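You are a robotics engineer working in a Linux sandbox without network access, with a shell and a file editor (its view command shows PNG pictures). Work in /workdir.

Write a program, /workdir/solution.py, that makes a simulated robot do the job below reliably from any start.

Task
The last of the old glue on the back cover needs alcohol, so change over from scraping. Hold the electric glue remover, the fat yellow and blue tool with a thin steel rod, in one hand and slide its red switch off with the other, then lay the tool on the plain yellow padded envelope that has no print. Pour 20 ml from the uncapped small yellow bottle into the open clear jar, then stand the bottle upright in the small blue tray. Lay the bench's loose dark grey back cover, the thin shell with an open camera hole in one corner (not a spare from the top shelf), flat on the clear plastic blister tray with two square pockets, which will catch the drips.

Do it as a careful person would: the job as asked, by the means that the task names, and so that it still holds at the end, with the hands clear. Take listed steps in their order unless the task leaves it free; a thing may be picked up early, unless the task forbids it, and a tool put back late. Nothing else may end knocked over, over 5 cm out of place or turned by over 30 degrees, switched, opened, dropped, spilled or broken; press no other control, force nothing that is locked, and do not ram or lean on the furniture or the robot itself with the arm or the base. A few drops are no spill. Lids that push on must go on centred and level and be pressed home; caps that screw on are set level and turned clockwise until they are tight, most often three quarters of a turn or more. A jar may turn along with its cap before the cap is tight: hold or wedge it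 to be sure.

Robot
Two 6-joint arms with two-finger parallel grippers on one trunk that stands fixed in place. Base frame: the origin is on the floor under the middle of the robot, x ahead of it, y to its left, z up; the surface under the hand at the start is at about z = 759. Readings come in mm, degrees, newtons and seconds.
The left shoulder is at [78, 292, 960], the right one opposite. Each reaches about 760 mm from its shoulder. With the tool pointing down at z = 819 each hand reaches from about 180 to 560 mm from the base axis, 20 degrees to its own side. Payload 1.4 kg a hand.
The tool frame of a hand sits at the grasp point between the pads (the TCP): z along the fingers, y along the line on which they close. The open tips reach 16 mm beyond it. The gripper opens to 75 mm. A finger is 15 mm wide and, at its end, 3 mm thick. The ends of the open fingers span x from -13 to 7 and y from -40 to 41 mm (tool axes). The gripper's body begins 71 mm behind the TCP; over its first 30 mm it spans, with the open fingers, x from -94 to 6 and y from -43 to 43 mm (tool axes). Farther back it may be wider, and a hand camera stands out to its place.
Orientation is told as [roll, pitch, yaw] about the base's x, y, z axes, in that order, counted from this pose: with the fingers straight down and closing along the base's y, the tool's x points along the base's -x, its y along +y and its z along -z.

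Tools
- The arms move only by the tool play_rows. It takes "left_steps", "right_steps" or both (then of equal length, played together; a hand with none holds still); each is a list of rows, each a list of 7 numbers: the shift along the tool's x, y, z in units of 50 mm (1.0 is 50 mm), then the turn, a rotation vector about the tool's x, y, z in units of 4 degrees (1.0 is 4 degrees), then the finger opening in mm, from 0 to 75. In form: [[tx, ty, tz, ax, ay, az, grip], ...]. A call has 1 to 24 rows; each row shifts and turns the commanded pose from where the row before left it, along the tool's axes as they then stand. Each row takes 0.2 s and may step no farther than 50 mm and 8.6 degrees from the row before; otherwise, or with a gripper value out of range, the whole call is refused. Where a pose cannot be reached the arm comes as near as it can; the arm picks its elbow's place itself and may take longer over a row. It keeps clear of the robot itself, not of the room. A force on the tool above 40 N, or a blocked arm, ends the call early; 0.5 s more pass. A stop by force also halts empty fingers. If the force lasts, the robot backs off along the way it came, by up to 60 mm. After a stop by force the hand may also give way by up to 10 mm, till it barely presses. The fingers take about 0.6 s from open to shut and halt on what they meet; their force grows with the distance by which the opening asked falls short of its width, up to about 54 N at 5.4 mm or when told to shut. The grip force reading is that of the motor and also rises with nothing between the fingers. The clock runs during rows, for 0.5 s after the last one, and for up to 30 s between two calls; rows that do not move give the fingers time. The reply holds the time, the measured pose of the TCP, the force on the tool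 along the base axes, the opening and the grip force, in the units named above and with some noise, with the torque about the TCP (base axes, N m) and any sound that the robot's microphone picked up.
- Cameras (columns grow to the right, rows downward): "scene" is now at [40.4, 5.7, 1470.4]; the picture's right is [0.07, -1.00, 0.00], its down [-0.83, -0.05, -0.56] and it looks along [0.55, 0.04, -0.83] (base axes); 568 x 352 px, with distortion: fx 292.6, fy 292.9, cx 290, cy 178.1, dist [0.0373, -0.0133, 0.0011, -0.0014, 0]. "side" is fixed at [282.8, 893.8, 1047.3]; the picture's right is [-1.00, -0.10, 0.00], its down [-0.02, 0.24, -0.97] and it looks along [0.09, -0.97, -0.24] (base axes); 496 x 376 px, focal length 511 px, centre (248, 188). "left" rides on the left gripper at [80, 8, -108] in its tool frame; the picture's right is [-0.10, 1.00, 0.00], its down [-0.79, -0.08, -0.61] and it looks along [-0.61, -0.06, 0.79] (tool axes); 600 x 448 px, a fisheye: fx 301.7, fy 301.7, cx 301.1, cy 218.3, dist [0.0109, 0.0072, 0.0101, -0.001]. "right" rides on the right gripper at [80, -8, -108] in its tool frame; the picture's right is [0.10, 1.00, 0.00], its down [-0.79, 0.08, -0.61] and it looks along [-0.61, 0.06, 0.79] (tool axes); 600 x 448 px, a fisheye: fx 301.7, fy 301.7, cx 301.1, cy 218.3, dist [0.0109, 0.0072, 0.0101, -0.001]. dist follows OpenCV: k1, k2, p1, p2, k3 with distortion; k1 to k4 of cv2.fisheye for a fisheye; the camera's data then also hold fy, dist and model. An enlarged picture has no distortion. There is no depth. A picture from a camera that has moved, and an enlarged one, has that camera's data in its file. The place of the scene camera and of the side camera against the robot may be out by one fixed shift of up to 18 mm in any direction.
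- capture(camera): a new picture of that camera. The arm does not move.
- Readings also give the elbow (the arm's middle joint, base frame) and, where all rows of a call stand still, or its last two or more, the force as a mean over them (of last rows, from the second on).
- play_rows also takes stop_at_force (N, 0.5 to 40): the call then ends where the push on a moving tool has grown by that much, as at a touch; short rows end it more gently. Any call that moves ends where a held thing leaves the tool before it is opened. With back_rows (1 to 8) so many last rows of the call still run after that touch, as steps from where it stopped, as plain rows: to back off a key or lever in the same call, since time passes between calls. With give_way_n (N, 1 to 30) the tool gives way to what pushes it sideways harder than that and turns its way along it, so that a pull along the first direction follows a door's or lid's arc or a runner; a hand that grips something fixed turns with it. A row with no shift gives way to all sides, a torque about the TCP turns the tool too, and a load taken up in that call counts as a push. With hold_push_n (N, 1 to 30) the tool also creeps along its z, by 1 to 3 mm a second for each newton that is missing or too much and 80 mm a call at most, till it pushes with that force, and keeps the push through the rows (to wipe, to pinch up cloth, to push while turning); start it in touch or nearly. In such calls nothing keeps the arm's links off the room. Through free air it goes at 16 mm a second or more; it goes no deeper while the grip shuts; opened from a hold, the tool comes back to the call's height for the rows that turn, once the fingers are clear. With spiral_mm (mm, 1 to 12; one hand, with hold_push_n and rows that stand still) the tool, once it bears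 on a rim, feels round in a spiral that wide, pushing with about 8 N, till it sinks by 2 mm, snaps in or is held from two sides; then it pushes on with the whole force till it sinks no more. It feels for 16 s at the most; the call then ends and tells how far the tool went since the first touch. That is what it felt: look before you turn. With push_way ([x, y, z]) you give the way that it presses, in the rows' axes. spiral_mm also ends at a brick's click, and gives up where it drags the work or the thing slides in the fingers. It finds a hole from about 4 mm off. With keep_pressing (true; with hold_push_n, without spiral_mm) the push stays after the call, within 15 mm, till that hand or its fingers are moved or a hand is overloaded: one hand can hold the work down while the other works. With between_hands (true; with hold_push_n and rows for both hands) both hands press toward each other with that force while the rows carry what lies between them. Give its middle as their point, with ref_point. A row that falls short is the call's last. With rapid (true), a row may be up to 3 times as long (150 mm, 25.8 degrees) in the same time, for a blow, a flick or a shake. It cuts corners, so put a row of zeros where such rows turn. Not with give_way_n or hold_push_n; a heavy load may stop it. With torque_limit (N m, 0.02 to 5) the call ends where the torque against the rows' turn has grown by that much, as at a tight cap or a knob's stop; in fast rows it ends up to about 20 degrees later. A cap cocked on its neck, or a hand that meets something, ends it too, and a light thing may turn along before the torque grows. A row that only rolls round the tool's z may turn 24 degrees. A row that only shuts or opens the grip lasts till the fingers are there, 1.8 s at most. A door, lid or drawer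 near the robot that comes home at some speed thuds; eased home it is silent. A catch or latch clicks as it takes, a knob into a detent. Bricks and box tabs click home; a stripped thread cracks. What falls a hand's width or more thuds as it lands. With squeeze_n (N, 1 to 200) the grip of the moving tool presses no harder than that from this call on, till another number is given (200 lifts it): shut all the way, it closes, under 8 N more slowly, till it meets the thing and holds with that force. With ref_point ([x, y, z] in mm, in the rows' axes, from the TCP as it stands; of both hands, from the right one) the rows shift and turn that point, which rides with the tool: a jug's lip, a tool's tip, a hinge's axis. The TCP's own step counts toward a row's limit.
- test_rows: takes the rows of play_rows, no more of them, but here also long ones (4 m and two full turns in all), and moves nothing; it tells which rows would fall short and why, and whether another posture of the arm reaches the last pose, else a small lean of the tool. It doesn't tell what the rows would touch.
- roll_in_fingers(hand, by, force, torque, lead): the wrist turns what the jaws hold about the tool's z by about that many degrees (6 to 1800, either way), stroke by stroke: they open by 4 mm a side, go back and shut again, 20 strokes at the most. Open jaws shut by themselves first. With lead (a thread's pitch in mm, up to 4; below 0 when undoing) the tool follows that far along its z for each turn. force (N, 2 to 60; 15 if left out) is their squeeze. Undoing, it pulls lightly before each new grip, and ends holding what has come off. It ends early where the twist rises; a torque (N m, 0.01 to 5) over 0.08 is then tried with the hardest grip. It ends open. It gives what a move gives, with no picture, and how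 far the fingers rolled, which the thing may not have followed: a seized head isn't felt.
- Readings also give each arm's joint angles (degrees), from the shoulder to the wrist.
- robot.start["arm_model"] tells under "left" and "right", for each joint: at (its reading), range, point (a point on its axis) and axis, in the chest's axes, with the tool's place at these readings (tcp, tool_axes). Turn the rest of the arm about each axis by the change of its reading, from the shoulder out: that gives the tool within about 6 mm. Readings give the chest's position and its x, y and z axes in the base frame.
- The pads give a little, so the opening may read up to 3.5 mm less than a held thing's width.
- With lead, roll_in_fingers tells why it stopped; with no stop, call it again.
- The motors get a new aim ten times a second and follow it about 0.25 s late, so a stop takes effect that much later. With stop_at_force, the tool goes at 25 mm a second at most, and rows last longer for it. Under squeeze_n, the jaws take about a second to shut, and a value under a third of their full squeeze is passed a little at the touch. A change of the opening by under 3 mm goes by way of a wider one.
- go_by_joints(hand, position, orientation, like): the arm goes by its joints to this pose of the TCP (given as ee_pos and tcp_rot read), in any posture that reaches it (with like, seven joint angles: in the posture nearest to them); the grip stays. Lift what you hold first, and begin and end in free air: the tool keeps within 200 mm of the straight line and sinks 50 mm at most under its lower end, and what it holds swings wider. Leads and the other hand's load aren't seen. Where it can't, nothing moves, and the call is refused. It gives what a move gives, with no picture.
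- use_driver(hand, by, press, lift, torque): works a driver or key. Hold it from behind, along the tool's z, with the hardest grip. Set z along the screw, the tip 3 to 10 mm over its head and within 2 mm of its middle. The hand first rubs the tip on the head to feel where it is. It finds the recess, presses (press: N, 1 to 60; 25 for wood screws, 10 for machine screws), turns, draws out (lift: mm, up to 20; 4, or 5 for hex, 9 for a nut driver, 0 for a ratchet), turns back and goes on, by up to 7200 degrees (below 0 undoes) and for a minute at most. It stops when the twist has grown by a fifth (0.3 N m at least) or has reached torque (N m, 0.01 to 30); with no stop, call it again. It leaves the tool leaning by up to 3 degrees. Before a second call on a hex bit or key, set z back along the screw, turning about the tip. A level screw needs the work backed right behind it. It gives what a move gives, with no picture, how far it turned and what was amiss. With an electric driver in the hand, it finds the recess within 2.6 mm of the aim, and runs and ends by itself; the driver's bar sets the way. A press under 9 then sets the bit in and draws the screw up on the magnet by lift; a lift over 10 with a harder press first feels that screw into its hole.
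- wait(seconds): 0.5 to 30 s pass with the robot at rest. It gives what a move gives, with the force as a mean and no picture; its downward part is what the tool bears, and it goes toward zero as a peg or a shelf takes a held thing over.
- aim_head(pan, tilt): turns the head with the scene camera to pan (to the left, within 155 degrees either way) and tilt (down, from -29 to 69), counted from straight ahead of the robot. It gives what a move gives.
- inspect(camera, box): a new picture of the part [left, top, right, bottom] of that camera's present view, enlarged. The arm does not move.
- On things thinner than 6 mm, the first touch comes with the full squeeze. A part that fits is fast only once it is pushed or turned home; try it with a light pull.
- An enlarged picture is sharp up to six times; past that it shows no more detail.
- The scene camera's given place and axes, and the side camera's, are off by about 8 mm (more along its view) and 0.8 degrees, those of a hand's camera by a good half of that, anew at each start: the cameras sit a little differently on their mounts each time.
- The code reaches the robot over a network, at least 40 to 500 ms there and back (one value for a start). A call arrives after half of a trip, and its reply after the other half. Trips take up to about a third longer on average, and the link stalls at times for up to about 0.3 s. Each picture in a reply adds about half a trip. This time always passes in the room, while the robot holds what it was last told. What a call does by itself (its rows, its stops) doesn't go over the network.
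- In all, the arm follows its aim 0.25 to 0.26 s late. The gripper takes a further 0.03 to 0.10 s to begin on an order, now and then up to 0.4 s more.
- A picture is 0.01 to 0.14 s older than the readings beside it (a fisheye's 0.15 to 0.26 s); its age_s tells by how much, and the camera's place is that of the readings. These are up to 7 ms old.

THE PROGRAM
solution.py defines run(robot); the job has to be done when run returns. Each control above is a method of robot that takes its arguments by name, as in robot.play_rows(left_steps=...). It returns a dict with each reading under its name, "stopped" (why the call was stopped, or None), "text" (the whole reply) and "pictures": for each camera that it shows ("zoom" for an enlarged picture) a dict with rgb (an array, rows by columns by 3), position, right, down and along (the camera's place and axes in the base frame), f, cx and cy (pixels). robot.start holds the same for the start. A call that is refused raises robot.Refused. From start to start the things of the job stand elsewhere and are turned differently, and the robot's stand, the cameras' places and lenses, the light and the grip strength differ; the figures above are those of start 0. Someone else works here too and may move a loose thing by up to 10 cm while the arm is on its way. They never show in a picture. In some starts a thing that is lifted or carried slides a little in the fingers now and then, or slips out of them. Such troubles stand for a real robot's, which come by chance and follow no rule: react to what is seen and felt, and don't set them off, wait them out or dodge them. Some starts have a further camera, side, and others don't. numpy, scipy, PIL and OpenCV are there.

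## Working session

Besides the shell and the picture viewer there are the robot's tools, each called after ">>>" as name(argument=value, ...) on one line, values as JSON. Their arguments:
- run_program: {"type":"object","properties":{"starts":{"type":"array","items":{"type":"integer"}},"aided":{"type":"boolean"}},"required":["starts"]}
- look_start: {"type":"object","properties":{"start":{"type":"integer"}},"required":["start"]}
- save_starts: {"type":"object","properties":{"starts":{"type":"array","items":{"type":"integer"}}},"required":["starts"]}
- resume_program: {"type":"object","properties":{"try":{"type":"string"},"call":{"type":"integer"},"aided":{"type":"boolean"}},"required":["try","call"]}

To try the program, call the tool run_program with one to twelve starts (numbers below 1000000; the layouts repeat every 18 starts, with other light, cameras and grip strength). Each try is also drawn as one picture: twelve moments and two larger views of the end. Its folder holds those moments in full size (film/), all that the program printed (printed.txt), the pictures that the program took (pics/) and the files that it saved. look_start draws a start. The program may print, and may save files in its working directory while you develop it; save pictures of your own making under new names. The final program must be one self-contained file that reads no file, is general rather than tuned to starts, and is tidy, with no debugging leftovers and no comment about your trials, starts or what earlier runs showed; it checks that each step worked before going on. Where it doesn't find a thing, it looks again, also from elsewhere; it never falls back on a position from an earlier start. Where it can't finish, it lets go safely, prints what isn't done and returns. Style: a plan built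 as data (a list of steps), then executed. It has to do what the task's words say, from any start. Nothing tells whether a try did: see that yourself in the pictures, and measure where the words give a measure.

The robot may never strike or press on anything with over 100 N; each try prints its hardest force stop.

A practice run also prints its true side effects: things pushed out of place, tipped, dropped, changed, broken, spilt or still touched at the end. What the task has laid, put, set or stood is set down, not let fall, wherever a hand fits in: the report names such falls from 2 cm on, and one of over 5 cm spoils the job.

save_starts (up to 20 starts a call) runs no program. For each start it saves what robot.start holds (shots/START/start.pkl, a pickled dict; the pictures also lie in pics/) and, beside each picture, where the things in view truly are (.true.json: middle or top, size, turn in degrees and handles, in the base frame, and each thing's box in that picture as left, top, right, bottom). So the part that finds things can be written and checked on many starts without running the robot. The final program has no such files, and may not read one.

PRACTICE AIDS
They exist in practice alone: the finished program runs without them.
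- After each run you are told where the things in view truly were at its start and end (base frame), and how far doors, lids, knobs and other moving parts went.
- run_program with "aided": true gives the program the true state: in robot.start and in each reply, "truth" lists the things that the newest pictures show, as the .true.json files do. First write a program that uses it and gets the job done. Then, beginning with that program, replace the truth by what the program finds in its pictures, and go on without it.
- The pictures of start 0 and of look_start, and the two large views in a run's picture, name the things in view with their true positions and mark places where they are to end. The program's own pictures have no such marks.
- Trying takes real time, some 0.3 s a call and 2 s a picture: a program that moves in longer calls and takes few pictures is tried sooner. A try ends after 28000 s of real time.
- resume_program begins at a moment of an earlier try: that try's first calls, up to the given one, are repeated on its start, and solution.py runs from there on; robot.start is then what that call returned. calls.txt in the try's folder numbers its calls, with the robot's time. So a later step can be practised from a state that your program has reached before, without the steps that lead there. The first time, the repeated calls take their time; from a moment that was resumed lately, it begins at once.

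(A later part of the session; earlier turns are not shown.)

View /tmp/a.png

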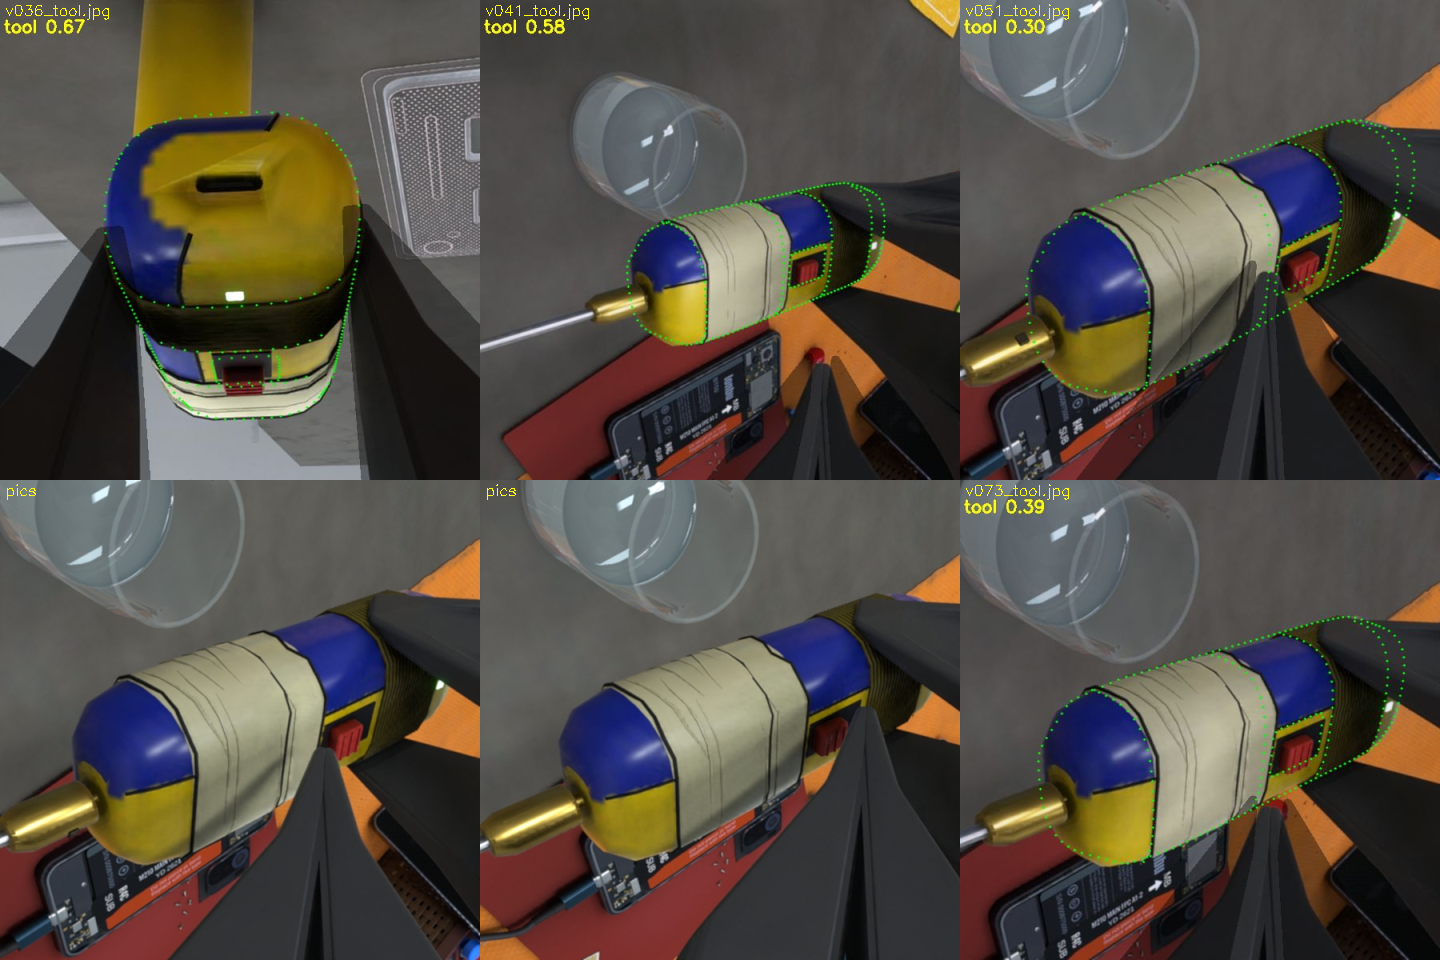

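```bash
cd /workdir; awk '/>> lay/,/>> take|>> park/' runs/006_start2/log.txt | grep -E "lower|see" | sed -E 's/\[[^]]*\] F/F/; s/ w [0-9].*//' | cut -c1-130; awk '/>> pour/,/>> lay/' runs/006_start2/log.txt | grep see | cut -c1-130
```

```text
79 see envelope spot 0.93 [348.4 306.2 750.9] tilt [4.2 1.8] yaw -32.6 ('d', [-6.8, 11.9, -8.1])
80 see tool check_hold 0.71 [323.  239.3 880.7] tilt [-3.5 -1. ] yaw 58.8 
85    mv l lower 3 at [338.7 275.4 799.6] lag [-1.7 -2.   1.5] F [0.7, 1.7, 1.3]
86    mv l lower 2 at [338.  276.  790.9] lag [-2.1 -2.1  1.1] F [0.1, 0.0, 0.6]
87    mv l lower 1 at [338.7 276.6 786.9] lag [-1.4 -2.   1.2] F [-0.6, -0.7, 1.1]
88    mv l lower 1 at [338.  277.1 785.9] lag [-1.8 -1.6  2.2] F [-0.6, -0.3, 1.8]
89    mv l lower 1 at [339.8 277.7 785.3] lag [ 0.  -1.   3.6] F [-1.1, 0.9, 3.1]
90    mv l lower 1 at [340.2 278.1 785. ] lag [ 0.4 -0.6  5.3] F [-2.2, -0.5, 5.7]
91    mv l lower 1 at [342.1 279.2 784.6] lag [2.3 0.5 6.9] F [-2.6, 0.9, 6.3]
95 see tool spot 0.82 [356.5 301.8 763.6] tilt [-0.9  0.6] yaw 57.8 ('d', [-0.7, -1.5, 1.0])
163 see tray spot 1.00 [274.   16.7 767.3] tilt [1.  5.8] yaw 11.9 ('d', [2.3, 3.5, 8.3])
164 see bottle check_hold 0.76 [242.2  92.8 843.9] tilt [-0.9 -7.8] yaw 61.3 
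168    mv l lower 3 at [273.7  29.1 828.6] lag [ 0.6  1.7 -0.6] F [1.1, 0.6, -0.9]
169    mv l lower 2 at [275.1  27.6 823. ] lag [1.3 0.7 1.2] F [-1.9, -0.1, 2.2]
170    mv l lower 1 at [276.1  27.5 818.9] lag [2.4 0.3 1.7] F [0.1, 1.6, 1.4]
171    mv l lower 1 at [275.4  28.1 816.2] lag [2.3 0.6 1.5] F [0.4, -0.4, 2.3]
172    mv l lower 1 at [275.3  27.5 814.4] lag [2.2 0.  1.7] F [0.2, 0.3, 1.8]
173    mv l lower 1 at [275.   27.8 812.2] lag [1.9 0.3 1.5] F [-2.5, 2.1, 1.8]
174    mv l lower 1 at [275.1  27.4 812.1] lag [ 2.  -0.1  3.4] F [-0.3, 0.5, 3.4]
175    mv l lower 1 at [275.1  26.6 812.4] lag [ 2.  -0.9  5.7] F [-1.0, 1.9, 4.6]
179 see bottle spot 0.80 [276.   27.1 762. ] tilt [-0.   0.2] yaw 61.6 ('d', [-0.1, -0.5, -0.2])
203 see blister spot 0.67 [ 449.8 -220.9  757.9] tilt [ 1.2 -2.1] yaw -2.2 ('d', [4.7, 20.8, -1.1])
204 see cover check_hold 1.00 [ 380.5 -286.6  844.5] tilt [-1.2  1.7] yaw -3.0 
208    mv r lower 3 at [ 471.6 -172.3  797.6] lag [1.4 1.1 5.6] F [-4.5, -2.8, 1.2]
209    mv r lower 2 at [ 473.2 -172.3  789.6] lag [3.1 1.5 6.2] F [0.8, 0.7, 2.1]
210    mv r lower 1 at [ 472.2 -173.1  784.3] lag [2.9 1.1 5.6] F [0.6, 1.2, 1.5]
211    mv r lower 1 at [ 471.9 -173.1  782.6] lag [2.6 1.1 5.9] F [1.8, 1.2, 1.3]
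212    mv r lower 1 at [ 471.8 -173.   781.5] lag [2.5 1.2 6.8] F [0.3, 0.0, 2.2]
213    mv r lower 1 at [ 472.  -173.5  781. ] lag [2.7 0.7 8.3] F [-3.9, -1.0, 2.9]
214    mv r lower 1 at [ 472.  -173.4  780.8] lag [ 2.7  0.8 10.1] F [-0.5, -0.4, 3.4]
215    mv r lower 1 at [ 472.1 -173.7  780.2] lag [ 2.8  0.5 11.5] F [-1.1, 0.2, 3.7]
219 see cover spot 0.93 [ 450.6 -227.1  763.1] tilt [-1.   1.5] yaw -1.1 ('d', [-2.0, -1.9, 0.6])
119 see bottle check_hold 0.75 [442.5 -23.  880.6] tilt [-15.1  24.4] yaw -104.2 
120 see jar spot 0.94 [412.5  44.3 753.6] tilt [1.7 1.3] yaw 16.2 ('d', [0.2, 14.6, -5.4])
123 see jar pour 0.94 [416.   46.7 757.2] tilt [ 0.7 -0.9] yaw 5.5 ('d', [-1.6, -1.5, 3.0])
126 see jar pour 0.84 [418.1  43.  758.4] tilt [-0.5  0. ] yaw 6.9 ('d', [0.7, -1.9, 2.0])
128 see jar pour 0.78 [417.4  41.6 757.2] tilt [-1.1  0.9] yaw 3.7 ('d', [0.3, -1.5, -1.4])
130 see jar pour 0.79 [417.3  43.5 762.9] tilt [-0.7  2.4] yaw 7.4 ('d', [1.8, 0.2, 4.7])
133 see jar pour 0.75 [415.7  47.5 765. ] tilt [1.2 0. ] yaw 10.5 ('d', [-0.5, 0.2, -0.0])
136 see jar pour 0.73 [417.9  46.2 764.4] tilt [-0.9  0.1] yaw 0.3 ('d', [0.2, -1.4, -0.2])
139 see jar pour 0.73 [417.1  46.5 767.1] tilt [-1.1 -0.5] yaw 9.5 ('d', [0.6, 0.1, 2.3])
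142 see jar pour 0.70 [414.2  46.  765.1] tilt [-0.5 -1.3] yaw 11.7 ('d', [-1.3, 0.2, -1.9])
145 see jar pour 0.69 [413.9  43.9 765.2] tilt [0.3 0.5] yaw 3.9 ('d', [0.7, 0.1, 0.9])
148 see jar pour 0.66 [415.9  45.2 765.8] tilt [-1.1 -1. ] yaw 7.3 ('d', [1.6, 0.6, 0.4])
151 see jar pour 0.65 [413.1  41.6 764.7] tilt [1.6 1.1] yaw 5.4 ('d', [-1.1, -1.9, -0.6])
153 see jar pour 0.65 [416.   46.8 768.9] tilt [-0.9  0.7] yaw 0.1 ('d', [0.3, 3.3, 3.9])
156 see jar pour 0.61 [413.7  51.3 770. ] tilt [ 1.4 -3.6] yaw 2.6 ('d', [-0.9, 3.4, 0.1])
159 see jar pour 0.60 [414.6  43.7 776.2] tilt [-0.4  1.5] yaw -2.5 ('d', [-1.3, -1.9, 9.7])
```

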